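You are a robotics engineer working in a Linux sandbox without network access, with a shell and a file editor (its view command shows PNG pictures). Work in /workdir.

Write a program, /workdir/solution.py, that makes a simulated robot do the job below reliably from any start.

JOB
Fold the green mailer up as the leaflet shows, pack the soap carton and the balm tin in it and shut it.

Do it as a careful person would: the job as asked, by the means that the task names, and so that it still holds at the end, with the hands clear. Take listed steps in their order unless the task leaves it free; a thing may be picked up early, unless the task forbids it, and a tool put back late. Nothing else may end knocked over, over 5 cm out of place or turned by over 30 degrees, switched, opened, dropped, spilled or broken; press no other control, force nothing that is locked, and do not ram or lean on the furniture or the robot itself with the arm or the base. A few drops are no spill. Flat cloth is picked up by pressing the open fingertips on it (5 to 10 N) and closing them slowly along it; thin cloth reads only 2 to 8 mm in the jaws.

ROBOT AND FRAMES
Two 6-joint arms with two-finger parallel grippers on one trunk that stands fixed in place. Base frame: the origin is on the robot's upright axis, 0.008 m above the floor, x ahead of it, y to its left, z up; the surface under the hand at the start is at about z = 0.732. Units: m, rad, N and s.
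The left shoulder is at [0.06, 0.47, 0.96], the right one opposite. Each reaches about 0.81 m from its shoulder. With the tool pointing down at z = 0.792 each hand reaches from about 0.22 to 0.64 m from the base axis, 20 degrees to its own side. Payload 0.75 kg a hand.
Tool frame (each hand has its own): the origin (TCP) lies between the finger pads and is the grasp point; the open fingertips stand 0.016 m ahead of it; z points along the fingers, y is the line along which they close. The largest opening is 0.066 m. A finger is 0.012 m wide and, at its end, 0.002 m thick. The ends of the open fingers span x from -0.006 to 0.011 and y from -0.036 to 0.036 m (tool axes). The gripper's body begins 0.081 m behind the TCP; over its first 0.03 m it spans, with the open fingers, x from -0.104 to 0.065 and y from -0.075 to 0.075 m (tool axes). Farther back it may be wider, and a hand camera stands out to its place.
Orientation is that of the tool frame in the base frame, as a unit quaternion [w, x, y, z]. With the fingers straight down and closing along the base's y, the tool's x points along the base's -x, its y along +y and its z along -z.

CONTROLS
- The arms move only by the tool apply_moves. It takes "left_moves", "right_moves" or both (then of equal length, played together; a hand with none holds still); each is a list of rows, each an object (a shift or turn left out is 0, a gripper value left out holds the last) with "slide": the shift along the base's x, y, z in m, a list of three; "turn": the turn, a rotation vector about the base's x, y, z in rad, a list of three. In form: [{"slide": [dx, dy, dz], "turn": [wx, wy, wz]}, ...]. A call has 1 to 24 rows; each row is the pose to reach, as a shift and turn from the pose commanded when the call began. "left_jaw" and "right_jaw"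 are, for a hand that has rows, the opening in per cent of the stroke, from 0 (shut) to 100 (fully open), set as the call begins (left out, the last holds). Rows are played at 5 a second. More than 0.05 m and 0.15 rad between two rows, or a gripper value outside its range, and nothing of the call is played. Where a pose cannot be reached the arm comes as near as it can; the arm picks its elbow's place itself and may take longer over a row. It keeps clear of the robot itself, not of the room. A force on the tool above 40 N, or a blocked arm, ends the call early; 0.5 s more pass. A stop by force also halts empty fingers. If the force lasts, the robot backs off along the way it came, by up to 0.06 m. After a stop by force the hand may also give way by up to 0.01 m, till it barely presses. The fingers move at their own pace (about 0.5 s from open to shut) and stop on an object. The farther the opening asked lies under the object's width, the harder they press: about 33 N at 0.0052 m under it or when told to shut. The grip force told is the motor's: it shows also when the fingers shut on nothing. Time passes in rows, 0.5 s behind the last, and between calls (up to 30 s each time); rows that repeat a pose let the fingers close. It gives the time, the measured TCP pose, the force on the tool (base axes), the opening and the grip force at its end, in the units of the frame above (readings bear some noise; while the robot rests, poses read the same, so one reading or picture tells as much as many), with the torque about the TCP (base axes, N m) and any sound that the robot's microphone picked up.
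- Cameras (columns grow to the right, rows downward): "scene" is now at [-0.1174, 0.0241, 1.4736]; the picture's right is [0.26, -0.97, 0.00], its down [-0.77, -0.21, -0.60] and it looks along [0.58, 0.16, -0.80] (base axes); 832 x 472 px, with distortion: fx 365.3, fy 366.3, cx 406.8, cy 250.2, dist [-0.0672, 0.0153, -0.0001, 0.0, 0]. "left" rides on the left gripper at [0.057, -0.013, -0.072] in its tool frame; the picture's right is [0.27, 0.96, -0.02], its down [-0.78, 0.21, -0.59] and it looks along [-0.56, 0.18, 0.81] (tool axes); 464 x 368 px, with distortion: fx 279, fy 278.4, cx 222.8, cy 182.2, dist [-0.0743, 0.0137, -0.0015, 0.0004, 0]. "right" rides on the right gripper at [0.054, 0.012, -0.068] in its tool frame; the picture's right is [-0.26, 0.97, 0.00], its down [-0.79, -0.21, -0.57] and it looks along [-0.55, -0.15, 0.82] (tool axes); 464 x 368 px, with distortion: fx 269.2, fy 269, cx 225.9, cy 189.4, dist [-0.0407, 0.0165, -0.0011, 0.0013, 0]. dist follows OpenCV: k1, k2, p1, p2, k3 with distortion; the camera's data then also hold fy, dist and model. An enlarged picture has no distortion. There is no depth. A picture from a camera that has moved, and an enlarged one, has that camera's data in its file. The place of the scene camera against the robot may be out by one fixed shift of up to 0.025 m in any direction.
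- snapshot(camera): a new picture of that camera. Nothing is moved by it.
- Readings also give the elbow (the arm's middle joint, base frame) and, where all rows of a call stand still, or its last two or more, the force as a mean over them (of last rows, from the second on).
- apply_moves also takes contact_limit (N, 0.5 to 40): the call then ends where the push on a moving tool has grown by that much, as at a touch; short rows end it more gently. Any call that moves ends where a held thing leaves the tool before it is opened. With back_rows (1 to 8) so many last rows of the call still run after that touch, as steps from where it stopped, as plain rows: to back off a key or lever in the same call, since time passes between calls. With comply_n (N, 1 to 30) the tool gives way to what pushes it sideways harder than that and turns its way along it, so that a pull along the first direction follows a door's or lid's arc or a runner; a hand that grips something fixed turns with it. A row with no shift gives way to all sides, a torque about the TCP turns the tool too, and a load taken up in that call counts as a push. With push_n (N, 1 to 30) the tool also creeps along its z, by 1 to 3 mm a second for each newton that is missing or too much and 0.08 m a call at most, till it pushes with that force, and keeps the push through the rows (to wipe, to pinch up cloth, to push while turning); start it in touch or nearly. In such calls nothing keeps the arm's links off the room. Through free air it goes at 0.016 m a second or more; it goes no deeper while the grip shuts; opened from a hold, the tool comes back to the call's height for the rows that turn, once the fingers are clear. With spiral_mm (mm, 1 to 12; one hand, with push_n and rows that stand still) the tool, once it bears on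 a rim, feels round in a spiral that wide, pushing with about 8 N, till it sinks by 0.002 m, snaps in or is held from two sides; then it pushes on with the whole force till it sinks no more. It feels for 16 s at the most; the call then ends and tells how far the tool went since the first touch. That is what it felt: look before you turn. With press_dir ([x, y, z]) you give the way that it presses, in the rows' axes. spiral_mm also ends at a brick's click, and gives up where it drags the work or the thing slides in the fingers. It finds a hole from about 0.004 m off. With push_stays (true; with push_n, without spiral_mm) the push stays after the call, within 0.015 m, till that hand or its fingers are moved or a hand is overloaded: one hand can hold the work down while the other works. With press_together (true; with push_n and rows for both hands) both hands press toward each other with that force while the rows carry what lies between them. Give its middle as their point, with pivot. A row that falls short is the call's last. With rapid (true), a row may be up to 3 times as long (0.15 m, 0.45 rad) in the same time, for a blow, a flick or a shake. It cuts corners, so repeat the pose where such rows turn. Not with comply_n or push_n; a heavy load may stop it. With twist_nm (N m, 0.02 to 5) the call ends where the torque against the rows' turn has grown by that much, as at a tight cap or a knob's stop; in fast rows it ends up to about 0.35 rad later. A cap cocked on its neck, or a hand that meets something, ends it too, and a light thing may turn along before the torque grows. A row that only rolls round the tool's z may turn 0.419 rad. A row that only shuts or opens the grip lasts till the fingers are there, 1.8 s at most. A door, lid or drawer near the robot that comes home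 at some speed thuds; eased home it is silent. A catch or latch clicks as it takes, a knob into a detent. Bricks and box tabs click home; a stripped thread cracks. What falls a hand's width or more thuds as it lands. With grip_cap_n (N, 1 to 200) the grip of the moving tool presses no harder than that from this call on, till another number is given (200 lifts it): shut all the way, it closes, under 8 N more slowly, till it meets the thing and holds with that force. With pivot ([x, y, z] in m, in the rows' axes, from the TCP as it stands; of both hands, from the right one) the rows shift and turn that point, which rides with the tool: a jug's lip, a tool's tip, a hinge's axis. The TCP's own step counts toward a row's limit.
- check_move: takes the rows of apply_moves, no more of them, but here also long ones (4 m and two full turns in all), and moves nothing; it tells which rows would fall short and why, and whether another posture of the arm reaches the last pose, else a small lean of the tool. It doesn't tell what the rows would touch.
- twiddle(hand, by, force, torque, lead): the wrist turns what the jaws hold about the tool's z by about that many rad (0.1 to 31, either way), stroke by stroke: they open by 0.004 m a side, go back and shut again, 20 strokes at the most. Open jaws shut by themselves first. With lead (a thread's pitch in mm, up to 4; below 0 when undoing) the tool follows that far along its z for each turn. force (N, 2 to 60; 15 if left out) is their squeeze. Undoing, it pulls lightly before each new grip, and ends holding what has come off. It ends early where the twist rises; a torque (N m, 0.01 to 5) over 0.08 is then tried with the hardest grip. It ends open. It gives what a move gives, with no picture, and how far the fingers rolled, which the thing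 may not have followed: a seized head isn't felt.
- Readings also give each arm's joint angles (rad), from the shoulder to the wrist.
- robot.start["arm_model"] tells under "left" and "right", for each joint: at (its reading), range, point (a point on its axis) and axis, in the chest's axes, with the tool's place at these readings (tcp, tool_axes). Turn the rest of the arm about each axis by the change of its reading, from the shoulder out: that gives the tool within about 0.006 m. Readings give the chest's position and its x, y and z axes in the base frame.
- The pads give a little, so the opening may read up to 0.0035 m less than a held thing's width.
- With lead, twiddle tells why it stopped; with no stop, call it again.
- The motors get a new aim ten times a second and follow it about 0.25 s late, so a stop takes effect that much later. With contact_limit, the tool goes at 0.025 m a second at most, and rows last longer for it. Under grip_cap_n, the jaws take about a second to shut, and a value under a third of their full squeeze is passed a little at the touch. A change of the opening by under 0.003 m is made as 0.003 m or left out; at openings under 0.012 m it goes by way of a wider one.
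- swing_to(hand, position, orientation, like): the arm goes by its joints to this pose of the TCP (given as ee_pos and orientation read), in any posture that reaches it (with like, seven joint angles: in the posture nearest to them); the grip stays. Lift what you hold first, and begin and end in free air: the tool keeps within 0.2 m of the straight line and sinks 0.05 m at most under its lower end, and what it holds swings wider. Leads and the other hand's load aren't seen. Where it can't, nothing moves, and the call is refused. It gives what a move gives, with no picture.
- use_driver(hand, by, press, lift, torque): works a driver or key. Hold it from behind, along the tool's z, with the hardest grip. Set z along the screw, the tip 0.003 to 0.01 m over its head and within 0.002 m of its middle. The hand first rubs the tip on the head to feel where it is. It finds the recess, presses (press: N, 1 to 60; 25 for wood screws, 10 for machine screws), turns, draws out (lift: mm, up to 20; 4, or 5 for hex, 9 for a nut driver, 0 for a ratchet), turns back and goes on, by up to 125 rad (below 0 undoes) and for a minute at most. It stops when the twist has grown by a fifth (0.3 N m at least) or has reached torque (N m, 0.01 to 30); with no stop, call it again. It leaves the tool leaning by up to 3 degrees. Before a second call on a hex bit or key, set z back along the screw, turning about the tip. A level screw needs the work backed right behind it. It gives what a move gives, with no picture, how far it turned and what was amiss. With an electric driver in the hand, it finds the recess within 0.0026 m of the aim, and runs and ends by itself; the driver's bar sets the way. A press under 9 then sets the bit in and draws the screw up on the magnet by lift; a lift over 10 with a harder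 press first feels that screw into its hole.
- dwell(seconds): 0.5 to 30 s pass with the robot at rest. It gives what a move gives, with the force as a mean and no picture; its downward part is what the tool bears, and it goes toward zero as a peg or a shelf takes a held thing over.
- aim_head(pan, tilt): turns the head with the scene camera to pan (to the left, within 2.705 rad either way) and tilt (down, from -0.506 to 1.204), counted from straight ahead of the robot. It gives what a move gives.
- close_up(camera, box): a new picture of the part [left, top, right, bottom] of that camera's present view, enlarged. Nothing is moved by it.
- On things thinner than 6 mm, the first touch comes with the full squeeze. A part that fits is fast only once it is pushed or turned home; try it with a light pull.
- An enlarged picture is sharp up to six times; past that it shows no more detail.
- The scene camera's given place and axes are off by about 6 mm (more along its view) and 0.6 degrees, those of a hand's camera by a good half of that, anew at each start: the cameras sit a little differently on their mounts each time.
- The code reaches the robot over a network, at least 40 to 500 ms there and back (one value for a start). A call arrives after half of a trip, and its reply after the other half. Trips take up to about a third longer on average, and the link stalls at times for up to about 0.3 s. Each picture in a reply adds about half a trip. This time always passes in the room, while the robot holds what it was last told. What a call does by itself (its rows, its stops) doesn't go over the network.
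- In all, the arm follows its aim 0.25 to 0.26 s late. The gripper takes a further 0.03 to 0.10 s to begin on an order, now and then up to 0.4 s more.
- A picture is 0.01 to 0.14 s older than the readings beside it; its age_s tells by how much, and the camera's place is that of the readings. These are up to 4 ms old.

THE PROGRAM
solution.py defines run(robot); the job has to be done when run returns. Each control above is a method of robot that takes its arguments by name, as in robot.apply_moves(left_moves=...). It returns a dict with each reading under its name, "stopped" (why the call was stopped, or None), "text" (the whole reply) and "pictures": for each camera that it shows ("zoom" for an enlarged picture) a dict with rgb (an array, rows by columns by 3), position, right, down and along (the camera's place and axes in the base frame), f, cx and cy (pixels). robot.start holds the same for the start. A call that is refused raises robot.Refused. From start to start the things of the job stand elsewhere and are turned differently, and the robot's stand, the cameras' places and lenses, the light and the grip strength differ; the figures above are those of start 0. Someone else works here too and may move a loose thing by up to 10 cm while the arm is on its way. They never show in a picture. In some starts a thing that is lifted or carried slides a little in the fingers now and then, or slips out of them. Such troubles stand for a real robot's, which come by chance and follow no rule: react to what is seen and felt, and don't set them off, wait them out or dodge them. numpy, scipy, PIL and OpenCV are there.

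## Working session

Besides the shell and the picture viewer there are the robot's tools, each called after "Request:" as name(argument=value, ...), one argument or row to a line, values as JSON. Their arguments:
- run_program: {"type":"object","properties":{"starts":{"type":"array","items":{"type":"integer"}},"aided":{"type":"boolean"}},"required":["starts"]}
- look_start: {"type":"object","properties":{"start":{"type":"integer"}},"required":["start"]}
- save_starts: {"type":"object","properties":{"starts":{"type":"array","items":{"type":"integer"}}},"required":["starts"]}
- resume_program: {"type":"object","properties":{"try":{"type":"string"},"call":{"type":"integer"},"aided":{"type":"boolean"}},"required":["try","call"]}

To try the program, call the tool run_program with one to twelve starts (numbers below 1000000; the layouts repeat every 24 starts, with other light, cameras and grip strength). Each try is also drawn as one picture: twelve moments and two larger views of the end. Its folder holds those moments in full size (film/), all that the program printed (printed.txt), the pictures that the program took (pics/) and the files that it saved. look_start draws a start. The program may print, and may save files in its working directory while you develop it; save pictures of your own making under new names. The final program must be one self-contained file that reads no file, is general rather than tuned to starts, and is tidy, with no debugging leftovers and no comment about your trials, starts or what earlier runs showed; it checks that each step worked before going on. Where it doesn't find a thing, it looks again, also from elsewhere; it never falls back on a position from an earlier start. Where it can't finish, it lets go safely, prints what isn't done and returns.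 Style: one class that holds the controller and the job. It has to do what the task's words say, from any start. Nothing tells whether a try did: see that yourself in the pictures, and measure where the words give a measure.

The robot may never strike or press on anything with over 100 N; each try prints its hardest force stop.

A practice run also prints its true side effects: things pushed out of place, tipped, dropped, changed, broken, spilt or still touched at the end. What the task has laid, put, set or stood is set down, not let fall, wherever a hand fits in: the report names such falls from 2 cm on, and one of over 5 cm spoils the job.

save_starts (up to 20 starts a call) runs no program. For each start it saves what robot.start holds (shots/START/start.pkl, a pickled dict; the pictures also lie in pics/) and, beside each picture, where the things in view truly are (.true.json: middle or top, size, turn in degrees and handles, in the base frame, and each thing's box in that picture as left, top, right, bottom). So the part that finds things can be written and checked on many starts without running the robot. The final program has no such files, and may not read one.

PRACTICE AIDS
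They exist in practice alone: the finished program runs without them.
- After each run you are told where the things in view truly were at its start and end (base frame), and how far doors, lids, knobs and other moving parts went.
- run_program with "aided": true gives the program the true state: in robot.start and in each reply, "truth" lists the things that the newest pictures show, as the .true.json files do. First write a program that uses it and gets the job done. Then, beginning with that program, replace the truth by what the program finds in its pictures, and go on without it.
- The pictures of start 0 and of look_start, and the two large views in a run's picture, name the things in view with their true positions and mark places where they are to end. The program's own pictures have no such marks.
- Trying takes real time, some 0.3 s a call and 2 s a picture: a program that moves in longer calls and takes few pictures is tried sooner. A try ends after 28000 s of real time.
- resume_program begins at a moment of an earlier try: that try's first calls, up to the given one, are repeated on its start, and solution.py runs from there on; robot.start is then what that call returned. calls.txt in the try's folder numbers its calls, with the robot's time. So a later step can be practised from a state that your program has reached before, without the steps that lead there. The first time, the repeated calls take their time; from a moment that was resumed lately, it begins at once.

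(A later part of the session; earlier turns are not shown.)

```bash
cd /workdir && wc -l src/*.py && cat mk && cat src/a_model.py
```

```text
  327 src/a_model.py
  311 src/b_core.py
  354 src/c_job.py
  224 src/d_job.py
  137 src/z_dev.py
 1353 total
#!/bin/bash
# mk JOB [RUN MARK]
cd /workdir
cat src/a_model.py src/b_core.py src/c_job.py src/d_job.py src/z_dev.py jobs/$1.py > solution.py
if [ -n "$2" ]; then d=runs/${2/_/_start}; echo "SAVED='$(cat $d/mark_$3.txt)'" >> solution.py; echo "$(basename $d) call $(grep "===== $3\$" $d/log.txt | tail -1| cut -d' ' -f1)"; else echo "SAVED=None" >> solution.py; fi
echo "FROM='$3'" >> solution.py
python3 -m py_compile solution.py; rm -rf __pycache__
"""Folds the green mailer, packs the soap carton and the balm tin in it and shuts it.

Lengths are in mm. The mailer's own axes: X to its right, Y toward its lid, Z up, from the middle of its base.
"""
import re
from functools import partial
from itertools import product

import cv2
import numpy as np
from scipy.spatial.transform import Rotation

rad = np.radians
X, Y, Z = np.eye(3)
SIDE = {'left': -1, 'right': 1}
OTHER = {'left': 'right', 'right': 'left'}
OUTWARD = {'front': -Y, 'back': Y}
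FOOT = {wall: 56.5 * out + 1.5 * Z for wall, out in OUTWARD.items()}
LID_HINGE = 56.5 * Y + 64.6 * Z
LOCKED = {'front ear': 90, 'back ear': 90, 'outer': 90, 'top': 81, 'inner': 99}
LOCKED_THICKNESS = 9.3
SOAP, TIN = 'soap carton', 'balm tin'
BERTH = {SOAP: -30 * X, TIN: 31 * X}
NEAR = 290, 238, -84
WORKPLACE = {'left': (365, 228, -95), 'right': (362, 185, -90)}
CLOSING_PLACE = 342, 108, -92

SHOULDER = {'left': np.array([60., 470, 960]), 'right': np.array([60., -470, 960])}
DECK = 170, 833
UPPER_ARM, FOREARM, HAND = np.array([59.55, 0, 300]), 300., 199.8
TOOL_AXES = np.array([[0., 0, 1], [0, 1, 0], [-1, 0, 0]])
JOINT_LOW = np.array([-3.0, -1.78, .3, -3.0, .2, -3.0])
JOINT_HIGH = np.array([3.0, 1.19, 3.05, 3.0, 2.15, 3.0])
STICTION = np.array([2, 11, 7.5, 2.5, 3.6, 3.5]) / 1e3
SAG = np.array([0, 30, 36, 38, 20, 0]) / 1e6
STIFFNESS = np.array([120, 265, 250, 130, 170, 20]) * 1e3
DOWNWARD = np.c_[-X, Y, -Z]
STROKE, EMPTY = 66., .8
FINGERTIP = np.array([4., 0, 16])
FINGER_EDGES = np.array([[(14.4, 13.3, -9), (9.1, 3.1, 16)], [(8.1, .2, 16), (.6, .2, 16)], [(-.4, .2, 16), (-9.4, 2.7, -9)]])
HULL = np.array([((-5, 12), (-30, 30), (0, 16)), ((-12, 15), (-40, 40), (-34, 0)), ((-25, 27), (-60, 60), (-74, -34)),
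                 ((-25, 20), (-75, 75), (-99, -74)), ((45, 65), (-22, 22), (-92, -72)),
                 ((-108, -62), (-23, 23), (-144, -99)), ((-62, 25), (-35, 35), (-224, -97))], float)
HULL_POINTS = np.array([point for box in HULL for point in product(*(np.linspace(a, b, 2 + int(b - a) // 40) for a, b in box))])

# Parts of the estimated state: the mailer's place and turn, its creases, and the errors of cameras and arms.
POSE, FOLDS, SCENE = np.arange(4), np.arange(4, 20), np.arange(20, 26)
MOUNT = {'left': np.arange(26, 32), 'right': np.arange(32, 38)}
ARM = {'left': np.arange(38, 60), 'right': np.arange(60, 82)}


def require(condition, trouble):
    if not condition:
        raise RuntimeError(trouble)


def rot(vector):
    return cv2.Rodrigues(np.array(vector, float))[0]


def rotvec(matrix):
    return Rotation.from_matrix(matrix).as_rotvec()


def unit(v):
    return v / np.linalg.norm(v, axis=-1, keepdims=True)


def toward(a, b, degrees):
    """The direction a turned toward the direction b."""
    return a * np.cos(rad(degrees)) + b * np.sin(rad(degrees))


def behind(pose, distance):
    """The pose drawn back along the fingers."""
    return pose[0] - distance * pose[1][:, 2], pose[1], 0 * Z


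def forward(hand, q):
    """Place and axes of the TCP at the joint angles q, and the Jacobian."""
    R, p, axes, points = np.eye(3), SHOULDER[hand], [], []
    for angle, axis, link in zip(q - [0, 0, np.pi / 2, 0, 0, 0], (Z, Y, Y, X, Y, X),
                                 (0 * X, UPPER_ARM, FOREARM * X, 0 * X, 0 * X, HAND * X)):
        axes.append(R @ axis)
        points.append(p)
        R = R @ rot(axis * angle)
        p = p + R @ link
    return p, R @ TOOL_AXES, np.c_[np.cross(axes, p - points), axes].T


def inverse(hand, p, R):
    wrist = p - R[:, 2] * HAND - SHOULDER[hand]
    span, upper, bend = np.linalg.norm(wrist), np.linalg.norm(UPPER_ARM), np.arctan2(UPPER_ARM[0], UPPER_ARM[2])
    pan = np.arctan2(wrist[1], wrist[0])
    lift = np.arccos(wrist[2] / span) - bend - np.arccos(min(1, (upper ** 2 + span ** 2 - FOREARM ** 2) / (2 * upper * span)))
    elbow = bend + np.arccos(min(1, (span ** 2 - upper ** 2 - FOREARM ** 2) / (2 * upper * FOREARM)))
    M = (rot(Z * pan) @ rot(Y * (lift + elbow - np.pi / 2))).T @ R @ TOOL_AXES.T
    return np.array([pan, lift, elbow, np.arctan2(M[1, 0], -M[2, 0]), np.arccos(np.clip(M[0, 0], -1, 1)),
                     np.arctan2(M[0, 1], M[0, 2])])


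def slack(q):
    """How far the joints stay from their ends."""
    return np.minimum(q - JOINT_LOW, JOINT_HIGH - q).min()


def error_modes(hand, p, R):
    """How the tool shifts and turns with local play, joint offsets, sag and the arm's seat on the trunk."""
    J = forward(hand, inverse(hand, p, R))[2]
    seat = np.eye(6)
    seat[:3, 3:] = np.cross(np.eye(3), p - SHOULDER[hand]).T
    return np.c_[np.diag([1.5] * 3 + [.005] * 3), J * [.015, .015, .015, .04, .03, .04],
                 (J * J[2])[:, 1:5] * 2e-5, seat * ([4] * 3 + [.012] * 3)]


def die_cut():
    """The panels of the flat blank: parent, a point on the crease, the crease's axis, outline."""
    def whole(half):
        return half + [(-x, y) for x, y in half[::-1] if x]
    panels = {
        'base': (None, (0, 0), X, whole([(93.2, -58), (93.2, 58)])),
        'front': ('base', (0, -56.5), -X, whole(
            [(0, -109), (5.5, -110.5), (9.5, -114.5), (11, -120), (91.5, -120), (91.5, -56.5)])),
        'back': ('base', (0, 56.5), X, whole([(91.5, 56.5), (91.5, 119.8)])),
        'lid': ('back', (0, 119.6), X, whole([(83.3, 119.6), (83.3, 229.5)])),
        'tuck': ('lid', (0, 229.5), X, whole([(78, 229.5), (78, 262), (76.3, 271), (71.2, 279.2), (63, 284.3), (54, 286)]))}
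    ear = [(90, 59), (139, 59), (143.8, 63.5), (143.8, 101.5), (119, 115.5), (90, 117.3)]
    wing = [(81.8, 122), (91, 124), (104, 130), (116, 140), (127, 153.5), (137, 168), (137, 203.5), (81.8, 222.9)]
    for side, s in SIDE.items():
        for name, parent, crease, outline in (
                ('front ear', 'front', 90, [(x, -y) for x, y in ear[::-1]]),
                ('back ear', 'back', 90, ear),
                ('wing', 'lid', 81.8, wing),
                ('outer', 'base', 93.2, [(93.2, -58.2), (157.7, -58.2), (157.7, 58.2), (93.2, 58.2)]),
                ('top', side + ' outer', 156.2, [(156.2, -54), (163.1, -54), (163.1, 54), (156.2, 54)]),
                ('inner', side + ' top', 163.1, [(163.1, -54), (225.7, -51), (225.7, 51), (163.1, 54)])):
            panels[f'{side} {name}'] = (parent, (s * crease, 0), -s * Y, [(s * x, y) for x, y in outline[::s]])
    return {name: (parent, np.array([*point, 0.]), axis, np.array(outline, float))
            for name, (parent, point, axis, outline) in panels.items()}


def rim_samples(step=6):
    """Points along the panels' outlines: their panel, place and direction, and whether they lie on a cut edge."""
    rows = []
    for k, (name, (_, _, _, outline)) in enumerate(PANELS.items()):
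        creases = [panel[1:3] for other, panel in PANELS.items() if panel[0] and name in (other, panel[0])]
        corners = np.c_[outline, np.zeros(len(outline))]
        for a, b in zip(corners, np.roll(corners, -1, 0)):
            n = int(np.linalg.norm(b - a) / step + .3)
            cut = all(np.abs(np.cross([a - point, b - point], axis)).max() > 2 for point, axis in creases)
            rows += [(k, *(a + (b - a) * (i + .5) / n), *unit(b - a), cut) for i in range(n)]
    rows = np.array(rows)
    return rows[:, 0].astype(int), rows[:, 1:4], rows[:, 4:7], rows[:, 7] > 0


PANELS = die_cut()
NAMES = list(PANELS)
CREASE = dict(zip(NAMES[1:], FOLDS))
RIM_PANEL, RIM, RIM_ALONG, RIM_CUT = rim_samples()
CORNERS = np.array([np.pad(panel[3], ((0, 12 - len(panel[3])), (0, 0)), 'edge') for panel in PANELS.values()])
STENCIL = np.array([cv2.fillPoly(np.zeros((700, 700), np.uint8), [np.int32((panel[3] + 350) * 16)], 1, shift=4)
                    for panel in PANELS.values()], bool)


def panel_frames(pose, folds):
    """For each panel the turn and shift that take it from the flat blank to where it is."""
    frames = {'base': (rot(Z * rad(pose[3])), pose[:3] + 1.5 * Z)}
    for name, angle in zip(CREASE, folds):
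        parent, point, axis, _ = PANELS[name]
        R, t = frames[parent]
        turned = R @ rot(axis * rad(angle))
        frames[name] = turned, t + (R - turned) @ point
    return [np.array(part) for part in zip(*frames.values())]


def cast(frames, eye, rays):
    """The panel that each ray meets first, or -1."""
    R, t = frames
    start = np.einsum('kj,kji->ki', eye - t, R)[:, None]
    way = rays @ R
    depth = -start[..., 2] / (way[..., 2] + 1e-12)
    spot = np.clip(start + depth[..., None] * way + 350.5, 0, 699).astype(int)
    hit = STENCIL[np.arange(len(R))[:, None], spot[..., 1], spot[..., 0]] & (depth > 0)
    return np.where(hit.any(0), np.where(hit, depth, np.inf).argmin(0), -1)


def project(pic, points):
    """Pixels of points given in the camera's axes."""
    x, y = (points[..., i] / np.maximum(points[..., 2], 1) for i in (0, 1))
    k1, k2, p1, p2, _ = pic.get('dist', [0] * 5)
    r = x * x + y * y
    s = 1 + k1 * r + k2 * r * r
    x, y = x * s + 2 * p1 * x * y + p2 * (r + 2 * x * x), y * s + p1 * (r + 2 * y * y) + 2 * p2 * x * y
    pixels = np.stack([pic['f'] * x + pic['cx'], pic.get('fy', pic['f']) * y + pic['cy']], -1)
    return np.where(r[..., None] < 3, pixels, -1e3)


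def unproject(pic, pixels):
    lens = np.array([[pic['f'], 0, pic['cx']], [0, pic.get('fy', pic['f']), pic['cy']], [0, 0, 1]])
    flat = cv2.undistortPoints(np.array(pixels, float).reshape(-1, 1, 2), lens, np.array(pic.get('dist', [0] * 5), float))
    return np.c_[flat[:, 0], np.ones(len(flat))]


def sample(image, pixels):
    pixels = pixels.astype(np.float32)
    return cv2.remap(image, pixels[..., 0], pixels[..., 1], cv2.INTER_LINEAR)


def blur(image, sigma):
    return cv2.GaussianBlur(image.astype(np.float32), (2 * int(2.5 * sigma) + 1,) * 2, sigma)


def smooth(pic):
    return blur(pic['rgb'], .8)


def card_score(rgb):
    """1 on green card, -1 on anything else that is bright, 0 on the dark robot."""
    red, green, blue = np.moveaxis(rgb, -1, 0)
    return np.where((green > 1.12 * red + 4) & (green > blue + 3), 1, np.where(rgb.max(-1) > 90, -1, 0)).astype(np.float32)


def peak(score, slope, steps):
    """Where along each row the slope is steepest among the places that the score allows."""
    best = np.clip(score.argmax(1), 1, len(steps) - 2)
    a, b, c = (slope[np.arange(len(best)), best + i] for i in (-1, 0, 1))
    return steps[best] + (steps[1] - steps[0]) * np.clip((a - c) / (2 * np.minimum(a - 2 * b + c, -1e-6)), -1, 1)


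def rim_points(frames, eye, which=slice(None)):
    """Points of the panels' outlines on the faces turned to the eye, and which faces these are."""
    R, t = (part[RIM_PANEL[which]] for part in frames)
    points = np.einsum('nij,nj->ni', R, RIM[which]) + t
    face = np.sign(((eye - points) * R[:, :, 2]).sum(1))[:, None]
    return points + 1.5 * R[:, :, 2] * face, face


def rim_in_view(pic, frames, eye, axes):
    """The rim samples that the camera sees: their numbers, pixels, and the outline's outward normal per mm of rim."""
    points, face = rim_points(frames, eye)
    R = frames[0][RIM_PANEL]
    along = np.einsum('nij,nj->ni', R, RIM_ALONG)
    pixels = project(pic, (points - eye) @ axes)
    normal = (project(pic, (points + along - eye) @ axes) - pixels)[:, ::-1] * [-1, 1] * face
    inside = points - 1.5 * R[:, :, 2] * face + 3 * np.cross(R[:, :, 2], along)
    k = np.flatnonzero((pixels > 4).all(1) & (pixels + 5 < pic['rgb'].shape[1::-1]).all(1)
                       & ((points - eye) @ axes[:, 2] > 30) & (cast(frames, eye, inside - eye) == RIM_PANEL))
    return k, pixels[k], normal[k]


def likeness(pic, eye, axes):
    """A function that scores a state of the mailer by the green that it covers and the lines that it explains."""
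    shrink = min(1, 600 / pic['f'])
    rgb = cv2.resize(smooth(pic), None, fx=shrink, fy=shrink, interpolation=cv2.INTER_AREA)
    card, light = card_score(rgb), np.log(rgb + 15)
    redness, square = light[..., 0] - light[..., 1], np.ones((5, 5))
    lines = sum((across + 1j * down) ** 2 for down, across in map(np.gradient, (redness, .5 * light[..., 1])))
    lines *= cv2.dilate(np.float32(card > 0), square) / (np.abs(lines) + .05 ** 2)
    lines = blur(lines.real, 1.3) + 1j * blur(lines.imag, 1.3)
    around = cv2.morphologyEx(redness, cv2.MORPH_OPEN, square)
    cuts = blur(np.clip(5 * (redness - around) - .4, 0, 1) * (around < -.15) - .12 * cv2.erode(np.float32(card > 0), square), 1.8)

    def score(state):
        R, t = frames = panel_frames(state[POSE], state[FOLDS])
        covered, crowd = np.zeros((2, *card.shape), np.float32)
        for outline in project(pic, (np.einsum('kij,knj->kni', R[:, :, :2], CORNERS) + t[:, None] - eye) @ axes):
            cv2.fillPoly(covered, [np.int32(outline * shrink * 16)], 1, shift=4)
        k, pixels, normal = rim_in_view(pic, frames, eye, axes)
        (u, v), normal = np.int32(pixels * shrink + .5).T, 6 * shrink * normal @ [1, -1j]
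        length = np.abs(normal)
        np.add.at(crowd, (v, u), length)
        evidence = 7 * (lines[v, u] * normal ** 2 / length).real + 14 * cuts[v, u] * RIM_CUT[k] * length
        return (card * covered).sum() + (evidence / np.maximum(1, 6 * blur(crowd, 2.5)[v, u])).sum()
    return score


def find_edges(pic, frames, eye, axes, reach):
    """Rim samples where the green is seen to end, with that pixel and the outline's normal there."""
    k, pixels, normal = rim_in_view(pic, frames, eye, axes)
    if not len(k):
        return k, pixels, normal
    scale = np.maximum(1, pic['f'] / ((rim_points(frames, eye, k)[0] - eye) @ axes[:, 2]))[:, None]
    normal = unit(normal)
    within, beyond = (cast(frames, eye, unproject(pic, pixels + gap * scale * normal) @ axes.T) for gap in (-3, 4.5))
    steps = np.arange(-reach - 5, reach + 5.1, .5)
    rgb = sample(smooth(pic), pixels[:, None] + steps[:, None] * normal[:, None])
    green, card = rgb[..., 1] - rgb[..., 0], card_score(rgb)
    drop = green[:, 8:-12] - green[:, 12:-8]
    ends = (card[:, 4:-16] > 0) & ((card[:, 14:-6] < 0) | (card[:, 20:] < 0))
    score = np.where(ends, drop, 0) * (1 - .3 * np.abs(steps[10:-10]) / reach)
    seen = pixels + peak(score, drop, steps[10:-10])[:, None] * normal
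    good = (score.max(1) > 8) & (within == RIM_PANEL[k]) & (RIM_CUT[k] | (beyond < 0))
    return k[good], seen[good], (normal / scale)[good]



def label_shapes(name):
    """The white parts of an item's top, a pixel to the mm, in several sizes and turns."""
    y, x = np.mgrid[-52:53, -52:53]
    if name == TIN:
        return [(np.clip(radius - np.hypot(x, y), 0, 1), np.arange(0, 360, 20)) for radius in range(17, 26)]
    shapes = []
    for turn, size in product(range(0, 180, 3), (.93, 1.02)):
        along, across = np.abs(toward(x, y, turn)), np.abs(toward(y, -x, turn))
        inside = np.minimum(40 * size - along, 7.5 * size - np.abs(across - 18 * size))
        shapes.append((np.clip(inside, 0, 1), [turn, turn + 180]))
    return shapes


def match_label(rgb, name):
    """Where a top view best shows the outline of an item's label: the score, the pixel and the item's possible turns."""
    slope = np.gradient(np.log(blur(rgb.min(2), 1) + 25)) * (cv2.erode(rgb.max(2), np.ones((9, 9))) > 0)
    slope /= np.hypot(*slope) + .025
    inward = -np.gradient(slope[0], axis=0) - np.gradient(slope[1], axis=1)
    purple = np.pad(np.log(blur(rgb, 2) + 25) @ [0, -1, 1], 52)
    slope, found = np.pad(slope[0] + 1j * slope[1], 52), []
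    for shape, turns in label_shapes(name):
        u, v = cv2.minMaxLoc(cv2.filter2D(inward, -1, shape))[3]
        window, rim = np.s_[v:v + 105, u:u + 105], np.dstack(np.gradient(blur(shape, 1))) @ [1, -1j]
        agreement = slope[window] * rim
        score = (np.abs(agreement) * np.exp(-8 * np.angle(agreement) ** 2)).sum() / np.abs(rim).sum()
        if name == SOAP and purple[window][42:63, 42:63].max() < np.average(purple[window], weights=shape) + .05:
            score *= .7
        found.append((score, (u, v), turns))
    return max(found, key=lambda match: match[0])
```

```bash
cd /workdir && cat src/b_core.py
```

```text
class MailerPacker:
    """Keeps one estimate of the mailer and of the robot's own errors, and works from it."""

    def __init__(self, robot):
        self.robot = robot
        self.reading = robot.start
        self.state = np.zeros(82)
        self.state[POSE] = 0, 0, 732, 0
        self.cov = np.diag(np.r_[100, 100, 15, 30, [.1] * 16, [15] * 3, [.012] * 3,
                                 ([2.5, 2.5, 3.5] + [.005] * 3) * 2, [1] * 44] ** 2.)
        self.scene = robot.start['pictures']['scene']
        self.doubt, self.loose, self.holds, self.clicks = np.zeros(82), set(), {}, 0
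        self.goal, self.command, self.joints, self.drift = {}, {}, {}, {}
        self.trim = {hand: np.zeros(6) for hand in SIDE}
        self.resume(SIDE)

    # Estimate

    def read_pose(self, hand):
        return (np.array(self.reading[hand + '_ee_pos']) * 1000,
                Rotation.from_quat(np.roll(self.reading[hand + '_orientation'], -1)).as_matrix())

    def true_pose(self, hand):
        p, R = self.read_pose(hand)
        error = error_modes(hand, p, R) @ self.state[ARM[hand]]
        return p + error[:3], rot(error[3:]) @ R

    def lag(self, hand):
        return np.linalg.norm(self.true_pose(hand)[0] - self.goal[hand][0])

    def opening(self, hand):
        return self.reading[hand + '_gripper_width'] * 1000

    def fold(self, name):
        return self.state[CREASE[name]]

    def box_axes(self):
        return rot(Z * rad(self.state[3]))

    def world(self, point):
        return self.state[:3] + self.box_axes() @ point

    def local(self, point):
        return (point - self.state[:3]) @ self.box_axes()

    def outline(self):
        return rim_points(panel_frames(self.state[POSE], self.state[FOLDS]), Z)[0]

    def panel(self, name, point, state=None):
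        """Where a point of the flat blank now is in the mailer's frame, and its panel's axes."""
        R, t = (part[NAMES.index(name)] for part in panel_frames(np.zeros(4), (self.state if state is None else state)[FOLDS]))
        return R @ point + t, R

    def view(self, camera, pic):
        """A picture, its camera's place and axes as a function of the state, and the parts of the state in that."""
        eye, axes = np.array(pic['position']) * 1000, np.c_[pic['right'], pic['down'], pic['along']]
        if camera == 'scene':
            return pic, lambda x: (eye + x[SCENE[:3]], rot(x[SCENE[3:]]) @ axes), SCENE
        p, R = self.read_pose(camera)
        modes = error_modes(camera, p, R)

        def place(x):
            error, mount = modes @ x[ARM[camera]], x[MOUNT[camera]]
            tool = rot(error[3:]) @ R
            return p + error[:3] + tool @ ((eye - p) @ R + mount[:3]), tool @ rot(mount[3:]) @ R.T @ axes
        return pic, place, np.r_[MOUNT[camera], ARM[camera]]

    def picture(self, camera):
        return self.view(camera, self.robot.snapshot(camera=camera)['pictures'][camera])

    def close_up(self, points, margin):
        eye, axes = self.view('scene', self.scene)[1](self.state)
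        pixels = project(self.scene, (points - eye) @ axes)
        size = self.scene['rgb'].shape[1::-1]
        box = np.r_[np.clip(pixels.min(0) - margin, 0, size), np.clip(pixels.max(0) + margin, 0, size)]
        return self.view('scene', self.robot.close_up(camera='scene', box=box.astype(int).tolist())['pictures']['zoom'])

    def update(self, match, parts, reaches):
        """Robust iterated Kalman update; match(reach) seeks edges and gives their misfit as a function of the state."""
        prior, known = self.state.copy(), np.linalg.inv(self.cov)
        for reach in reaches:
            misfit = match(reach)
            start, r = self.state.copy(), misfit(self.state)
            J = np.zeros((len(r), len(start)))
            for i in parts:
                J[:, i] = (misfit(start + 1e-5 * np.eye(len(start))[i]) - r) / 1e-5
            for scale in np.linspace(reach / 3, reach / 6, 5):
                weight = 1 / (1 + ((r + J @ (self.state - start)) / scale) ** 2) / (reach / 3) ** 2
                total = known + (J.T * weight) @ J
                self.state = start - np.linalg.solve(total, (J.T * weight) @ r + known @ (start - prior))
        self.cov = np.linalg.inv(total)
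        return np.abs(misfit(self.state)) < 1.2

    def fit_fingers(self, hand, pic):
        """Finds how the hand's camera sits on its mount from the open fingers' outlines."""
        p, R = self.read_pose(hand)
        eye, axes = (np.array(pic['position']) * 1000 - p) @ R, R.T @ np.c_[pic['right'], pic['down'], pic['along']]
        edges = FINGER_EDGES + Y * self.opening(hand) / 2
        edges = np.r_[edges, edges[:, ::-1] * [1, -1, 1]]
        along = np.repeat(edges[:, 1] - edges[:, 0], 8, 0)
        points = np.repeat(edges[:, 0], 8, 0) + along * np.tile(np.linspace(.12, .88, 8), len(edges))[:, None]

        def pixels(x, points):
            return project(pic, (points - eye - x[MOUNT[hand][:3]]) @ rot(x[MOUNT[hand][3:]]) @ axes)

        def match(reach):
            at = pixels(self.state, points)
            normal = unit((pixels(self.state, points + .01 * along) - at)[:, ::-1] * [-1, 1])
            steps = np.arange(-reach - 1, reach + 1.1, .5)
            light = sample(smooth(pic).max(2), at[:, None] + steps[:, None] * normal[:, None])
            rise = light[:, 4:] - light[:, :-4]
            seen = at + peak(rise / (40 + np.minimum.accumulate(light[:, ::-1], 1)[:, :3:-1]), rise, steps[2:-2])[:, None] * normal
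            return lambda x: ((pixels(x, points) - seen) * normal).sum(1)
        return self.update(match, MOUNT[hand], (25, 20, 10, 5, 3)).mean() > .7

    def fit_mailer(self, view, reaches):
        """Fits the state to the mailer's edges in a picture, unless too few of them agree."""
        pic, place, parts = view

        def match(reach):
            k, seen, normal = find_edges(pic, panel_frames(self.state[POSE], self.state[FOLDS]), *place(self.state), reach)

            def misfit(x):
                eye, axes = place(x)
                points = rim_points(panel_frames(x[POSE], x[FOLDS]), eye, k)[0]
                return ((project(pic, (points - eye) @ axes) - seen) * normal).sum(1)
            return misfit
        before = self.state, self.cov
        fits = self.update(match, [*POSE, *self.loose, *parts], reaches)
        if fits.sum() < max(25, .55 * len(fits)):
            self.state, self.cov = before
            return False
        return True

    def seek_mailer(self, spread):
        """Searches the table for the place where the mailer, folded as it is, covers the most green."""
        pic, place, _ = view = self.picture('scene')
        eye, axes = place(self.state)
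        score = card_score(smooth(pic))
        R, t = panel_frames(np.zeros(4), self.state[FOLDS])
        k, y, x = np.nonzero(STENCIL[:, 14::16, 14::16])
        points = np.einsum('nij,nj->ni', R[k], np.c_[x * 16 - 336, y * 16 - 336, 0 * k]) + t[k]
        turns = self.state[3] + np.arange(-spread, spread + 1, 8)
        spots = np.array([(x, y, self.state[2]) for x in range(150, 620, 12) for y in range(-250, 480, 12)])
        sums = np.array([sample(score, project(pic, (spots[:, None] + points @ rot(Z * rad(turn)).T - eye) @ axes)).sum(1)
                         for turn in turns])
        turn, spot = np.unravel_index(sums.argmax(), sums.shape)
        self.state[POSE] = *spots[spot], turns[turn]
        self.cov[POSE, POSE] += np.square([30, 30, 0, 15])
        self.fit_mailer(view, (12, 8, 5, 3))
        self.look()

    def scan_mailer(self, view):
        """Tries each uncertain part of the state over its range and keeps what best explains the picture."""
        picture, expected = likeness(view[0], *view[1](self.state)), self.state.copy()
        parts = np.flatnonzero(self.doubt)

        def score(x):
            return picture(x) - 40 * np.square((x - expected)[parts] / self.doubt[parts]).sum()

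        def climb(x):
            for which, wide in ((parts[:3], True), (parts, True), (parts[:3], False), (parts, True), (parts, False)):
                for i in which:
                    step = 2 if i == POSE[3] else 4
                    tries = np.tile(x, (61 if wide else 5, 1))
                    tries[:, i] += step * (np.arange(-30, 31) if wide else np.arange(-2, 3) / 3)
                    x = max(tries[np.abs(tries[:, i] - expected[i]) < 3 * self.doubt[i]], key=score)
            return x
        self.state = climb(expected)
        if picture(expected) < .9 * picture(self.state):
            self.state = max([self.state] + [climb(expected + lean * np.minimum(self.doubt, 12)) for lean in (-1, 1)], key=score)

    def expect(self, folds, doubt=10):
        """Notes what a step should have done to the creases; those beyond doubt are locked."""
        for name, angle in folds.items():
            self.state[CREASE[name]], self.doubt[CREASE[name]] = angle, doubt
            (self.loose.add if doubt else self.loose.discard)(CREASE[name])

    def look(self, hand=None, reach=20):
        """Finds the mailer anew with the scene camera, and then how a hand stands to it."""
        expected = self.state
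        self.doubt[POSE] = 13, 13, 0, 4
        for i in self.loose:
            self.doubt[i] = max(self.doubt[i], 8)
        for _ in range(5):
            before = self.state[POSE]
            view = self.close_up(self.outline(), 25)
            self.scan_mailer(view)
            if (np.abs(self.state[POSE] - before) <= 2 * self.doubt[POSE]).all():
                break
        self.cov += np.diag(np.minimum(self.doubt, 5) ** 2)
        if not self.fit_mailer(view, (5, 4, 3)):
            self.state = expected
            raise RuntimeError('the mailer is not where it should be')
        self.doubt[:] = 0
        if hand:
            self.cov[ARM[hand][:6], ARM[hand][:6]] += .3 ** 2
            self.fit_mailer(self.picture(hand), np.geomspace(reach, 3, 6).round())

    # Motion

    def call(self, control, **arguments):
        """Uses a control that gives readings, and counts the clicks heard meanwhile."""
        self.reading = control(**arguments)
        self.clicks += ''.join(re.findall('heard.*', self.reading['text'])).count('click')

    def at(self, point, pointing, closing, finger=0., force=(0, 0, 0)):
        """The pose that puts the fingertips (or the one at tool y = finger) at a point of the mailer's frame."""
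        z = unit(pointing)
        y = unit(closing - z * (z @ closing))
        R = self.box_axes() @ np.c_[np.cross(y, z), y, z]
        return self.world(point) - R @ (FINGERTIP + finger * Y), R, self.box_axes() @ force

    def posture(self, hand, p, R):
        """The joint readings at which the tool truly has this pose."""
        error = np.zeros(6)
        for _ in range(2):
            error = error_modes(hand, p - error[:3], rot(-error[3:]) @ R) @ self.state[ARM[hand]]
        return inverse(hand, p - error[:3], rot(-error[3:]) @ R)

    def order(self, hand, p, R, force):
        """The command that brings the soft joints to this pose and presses there with this force."""
        q = self.posture(hand, p, R)
        J = forward(hand, q)[2]
        q = q + self.trim[hand] + force @ J[:3] / STIFFNESS
        self.drift[hand] = np.clip(self.drift[hand] + (q - self.joints[hand]) / .003, -1, 1)
        self.joints[hand] = q
        return forward(hand, np.clip(q + STICTION * self.drift[hand] + SAG * J[2], -JOINT_HIGH, JOINT_HIGH))[:2]

    def resume(self, hands):
        """Takes up these hands where they stand."""
        for hand in hands:
            self.goal[hand] = *self.true_pose(hand), np.zeros(3)
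            self.joints[hand], self.drift[hand] = inverse(hand, *self.read_pose(hand)) + self.trim[hand], np.zeros(6)
            self.command[hand] = self.order(hand, *self.goal[hand])
        for _ in range(3):
            if all(map(self.anchor, SIDE)):
                break

    def anchor(self, hand):
        """Gives an arm its command outright, as any stop resets it; tells whether that went without a new stop."""
        p, R = self.command[hand]
        try:
            self.call(self.robot.swing_to, hand=hand, position=(p / 1000).tolist(), like=self.reading[hand + '_joint angles'],
                      orientation=np.roll(Rotation.from_matrix(R).as_quat(), 1).tolist())
        except self.robot.Refused:
            self.command[hand] = self.read_pose(hand)
            return True
        return not self.reading['stopped']

    def move(self, ways, speed=120., jaws=None, **options):
        """Takes each hand through its poses, in step with the other."""
        rows = [{hand: self.goal[hand] for hand in ways}]
        for poses in zip(*ways.values()):
            legs = {hand: (start, (p - start[0], rotvec(R @ start[1].T), force - start[2]))
                    for (hand, start), (p, R, force) in zip(rows[-1].items(), poses)}
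            n = 1 + int(5 * max((np.linalg.norm(leg, axis=1) / [speed, min(.6, speed / 120), 25]).max() for _, leg in legs.values()))
            rows += [{hand: (p + s * shift, rot(s * turn) @ R, force + s * push)
                      for hand, ((p, R, force), (shift, turn, push)) in legs.items()} for s in np.arange(1, n + 1) / n]
        del rows[0]
        while rows:
            for hand in ways:
                (p0, R0), orders = self.command[hand], [self.order(hand, *row[hand]) for row in rows[:24]]
                options[hand + '_moves'] = [{'slide': ((p - p0) / 1000).tolist(), 'turn': rotvec(R @ R0.T).tolist()}
                                            for p, R in orders]
                self.command[hand], self.goal[hand] = orders[-1], rows[:24][-1][hand]
                if jaws is not None:
                    options[hand + '_jaw'] = 100 * jaws / STROKE
            try:
                self.call(self.robot.apply_moves, **options)
                stop = self.reading['stopped'] or ''.join(re.findall('.*out of reach', self.reading['text']))
            except self.robot.Refused as refusal:
                stop = str(refusal)
            if stop:
                self.resume(ways)
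                require('left the tool' in stop, stop)
                rest = rows[int(re.search(r'row (\d+)', stop)[1]) - 1:]
                return self.move({hand: [row[hand] for row in rest] for hand in ways}, speed=speed, **options)
            del rows[:24]

    def go(self, hand, *way, **options):
        self.move({hand: way or [self.goal[hand]]}, **options)

    def settle(self, hand, *way, **options):
        """Moves through free air and trims out what the joints lag behind."""
        self.go(hand, *way, **options)
        self.trim[hand] += .8 * (self.posture(hand, *self.goal[hand][:2]) - inverse(hand, *self.read_pose(hand)))

    def room(self, hand, poses):
        """How far the hand at each of these poses stays from the mailer and from the other hand."""
        p, R, _ = self.goal[OTHER[hand]]
        things = np.r_[self.outline()[::2], HULL_POINTS @ R.T + p]
        points = np.array([(things - p) @ R for p, R, _ in poses])[:, :, None]
        return np.linalg.norm(points - np.clip(points, HULL[..., 0], HULL[..., 1]), axis=3).min((1, 2))

    def swing(self, hand, pose, **options):
        """Goes to a pose by the joints, rising first and sinking last where something is in the way."""
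        def joints(rises):
            ends = [inverse(hand, p + rise * Z, R) for (p, R, _), rise in zip([self.goal[hand]] * 2 + [pose] * 2, (0, *rises, 0))]
            return np.vstack([np.linspace(a, b, int(np.abs(b - a).max() / .08 + .9), False) for a, b in zip(ends, ends[1:])] + ends[3:])

        def cost(rises):
            way = joints(rises)
            lack = np.maximum(0, 25 - self.room(hand, [forward(hand, q) for q in way]))
            return lack @ lack + sum(rises) - 1e6 * min(0, slack(way))
        way = joints(min(product((0, 60, 130), repeat=2), key=cost))
        self.settle(hand, *[(*forward(hand, q)[:2], 0 * Z) for q in way], speed=160, **options)

    def shifted(self, hand, shift):
        return self.goal[hand][0] + self.box_axes() @ shift, self.goal[hand][1], 0 * Z
```

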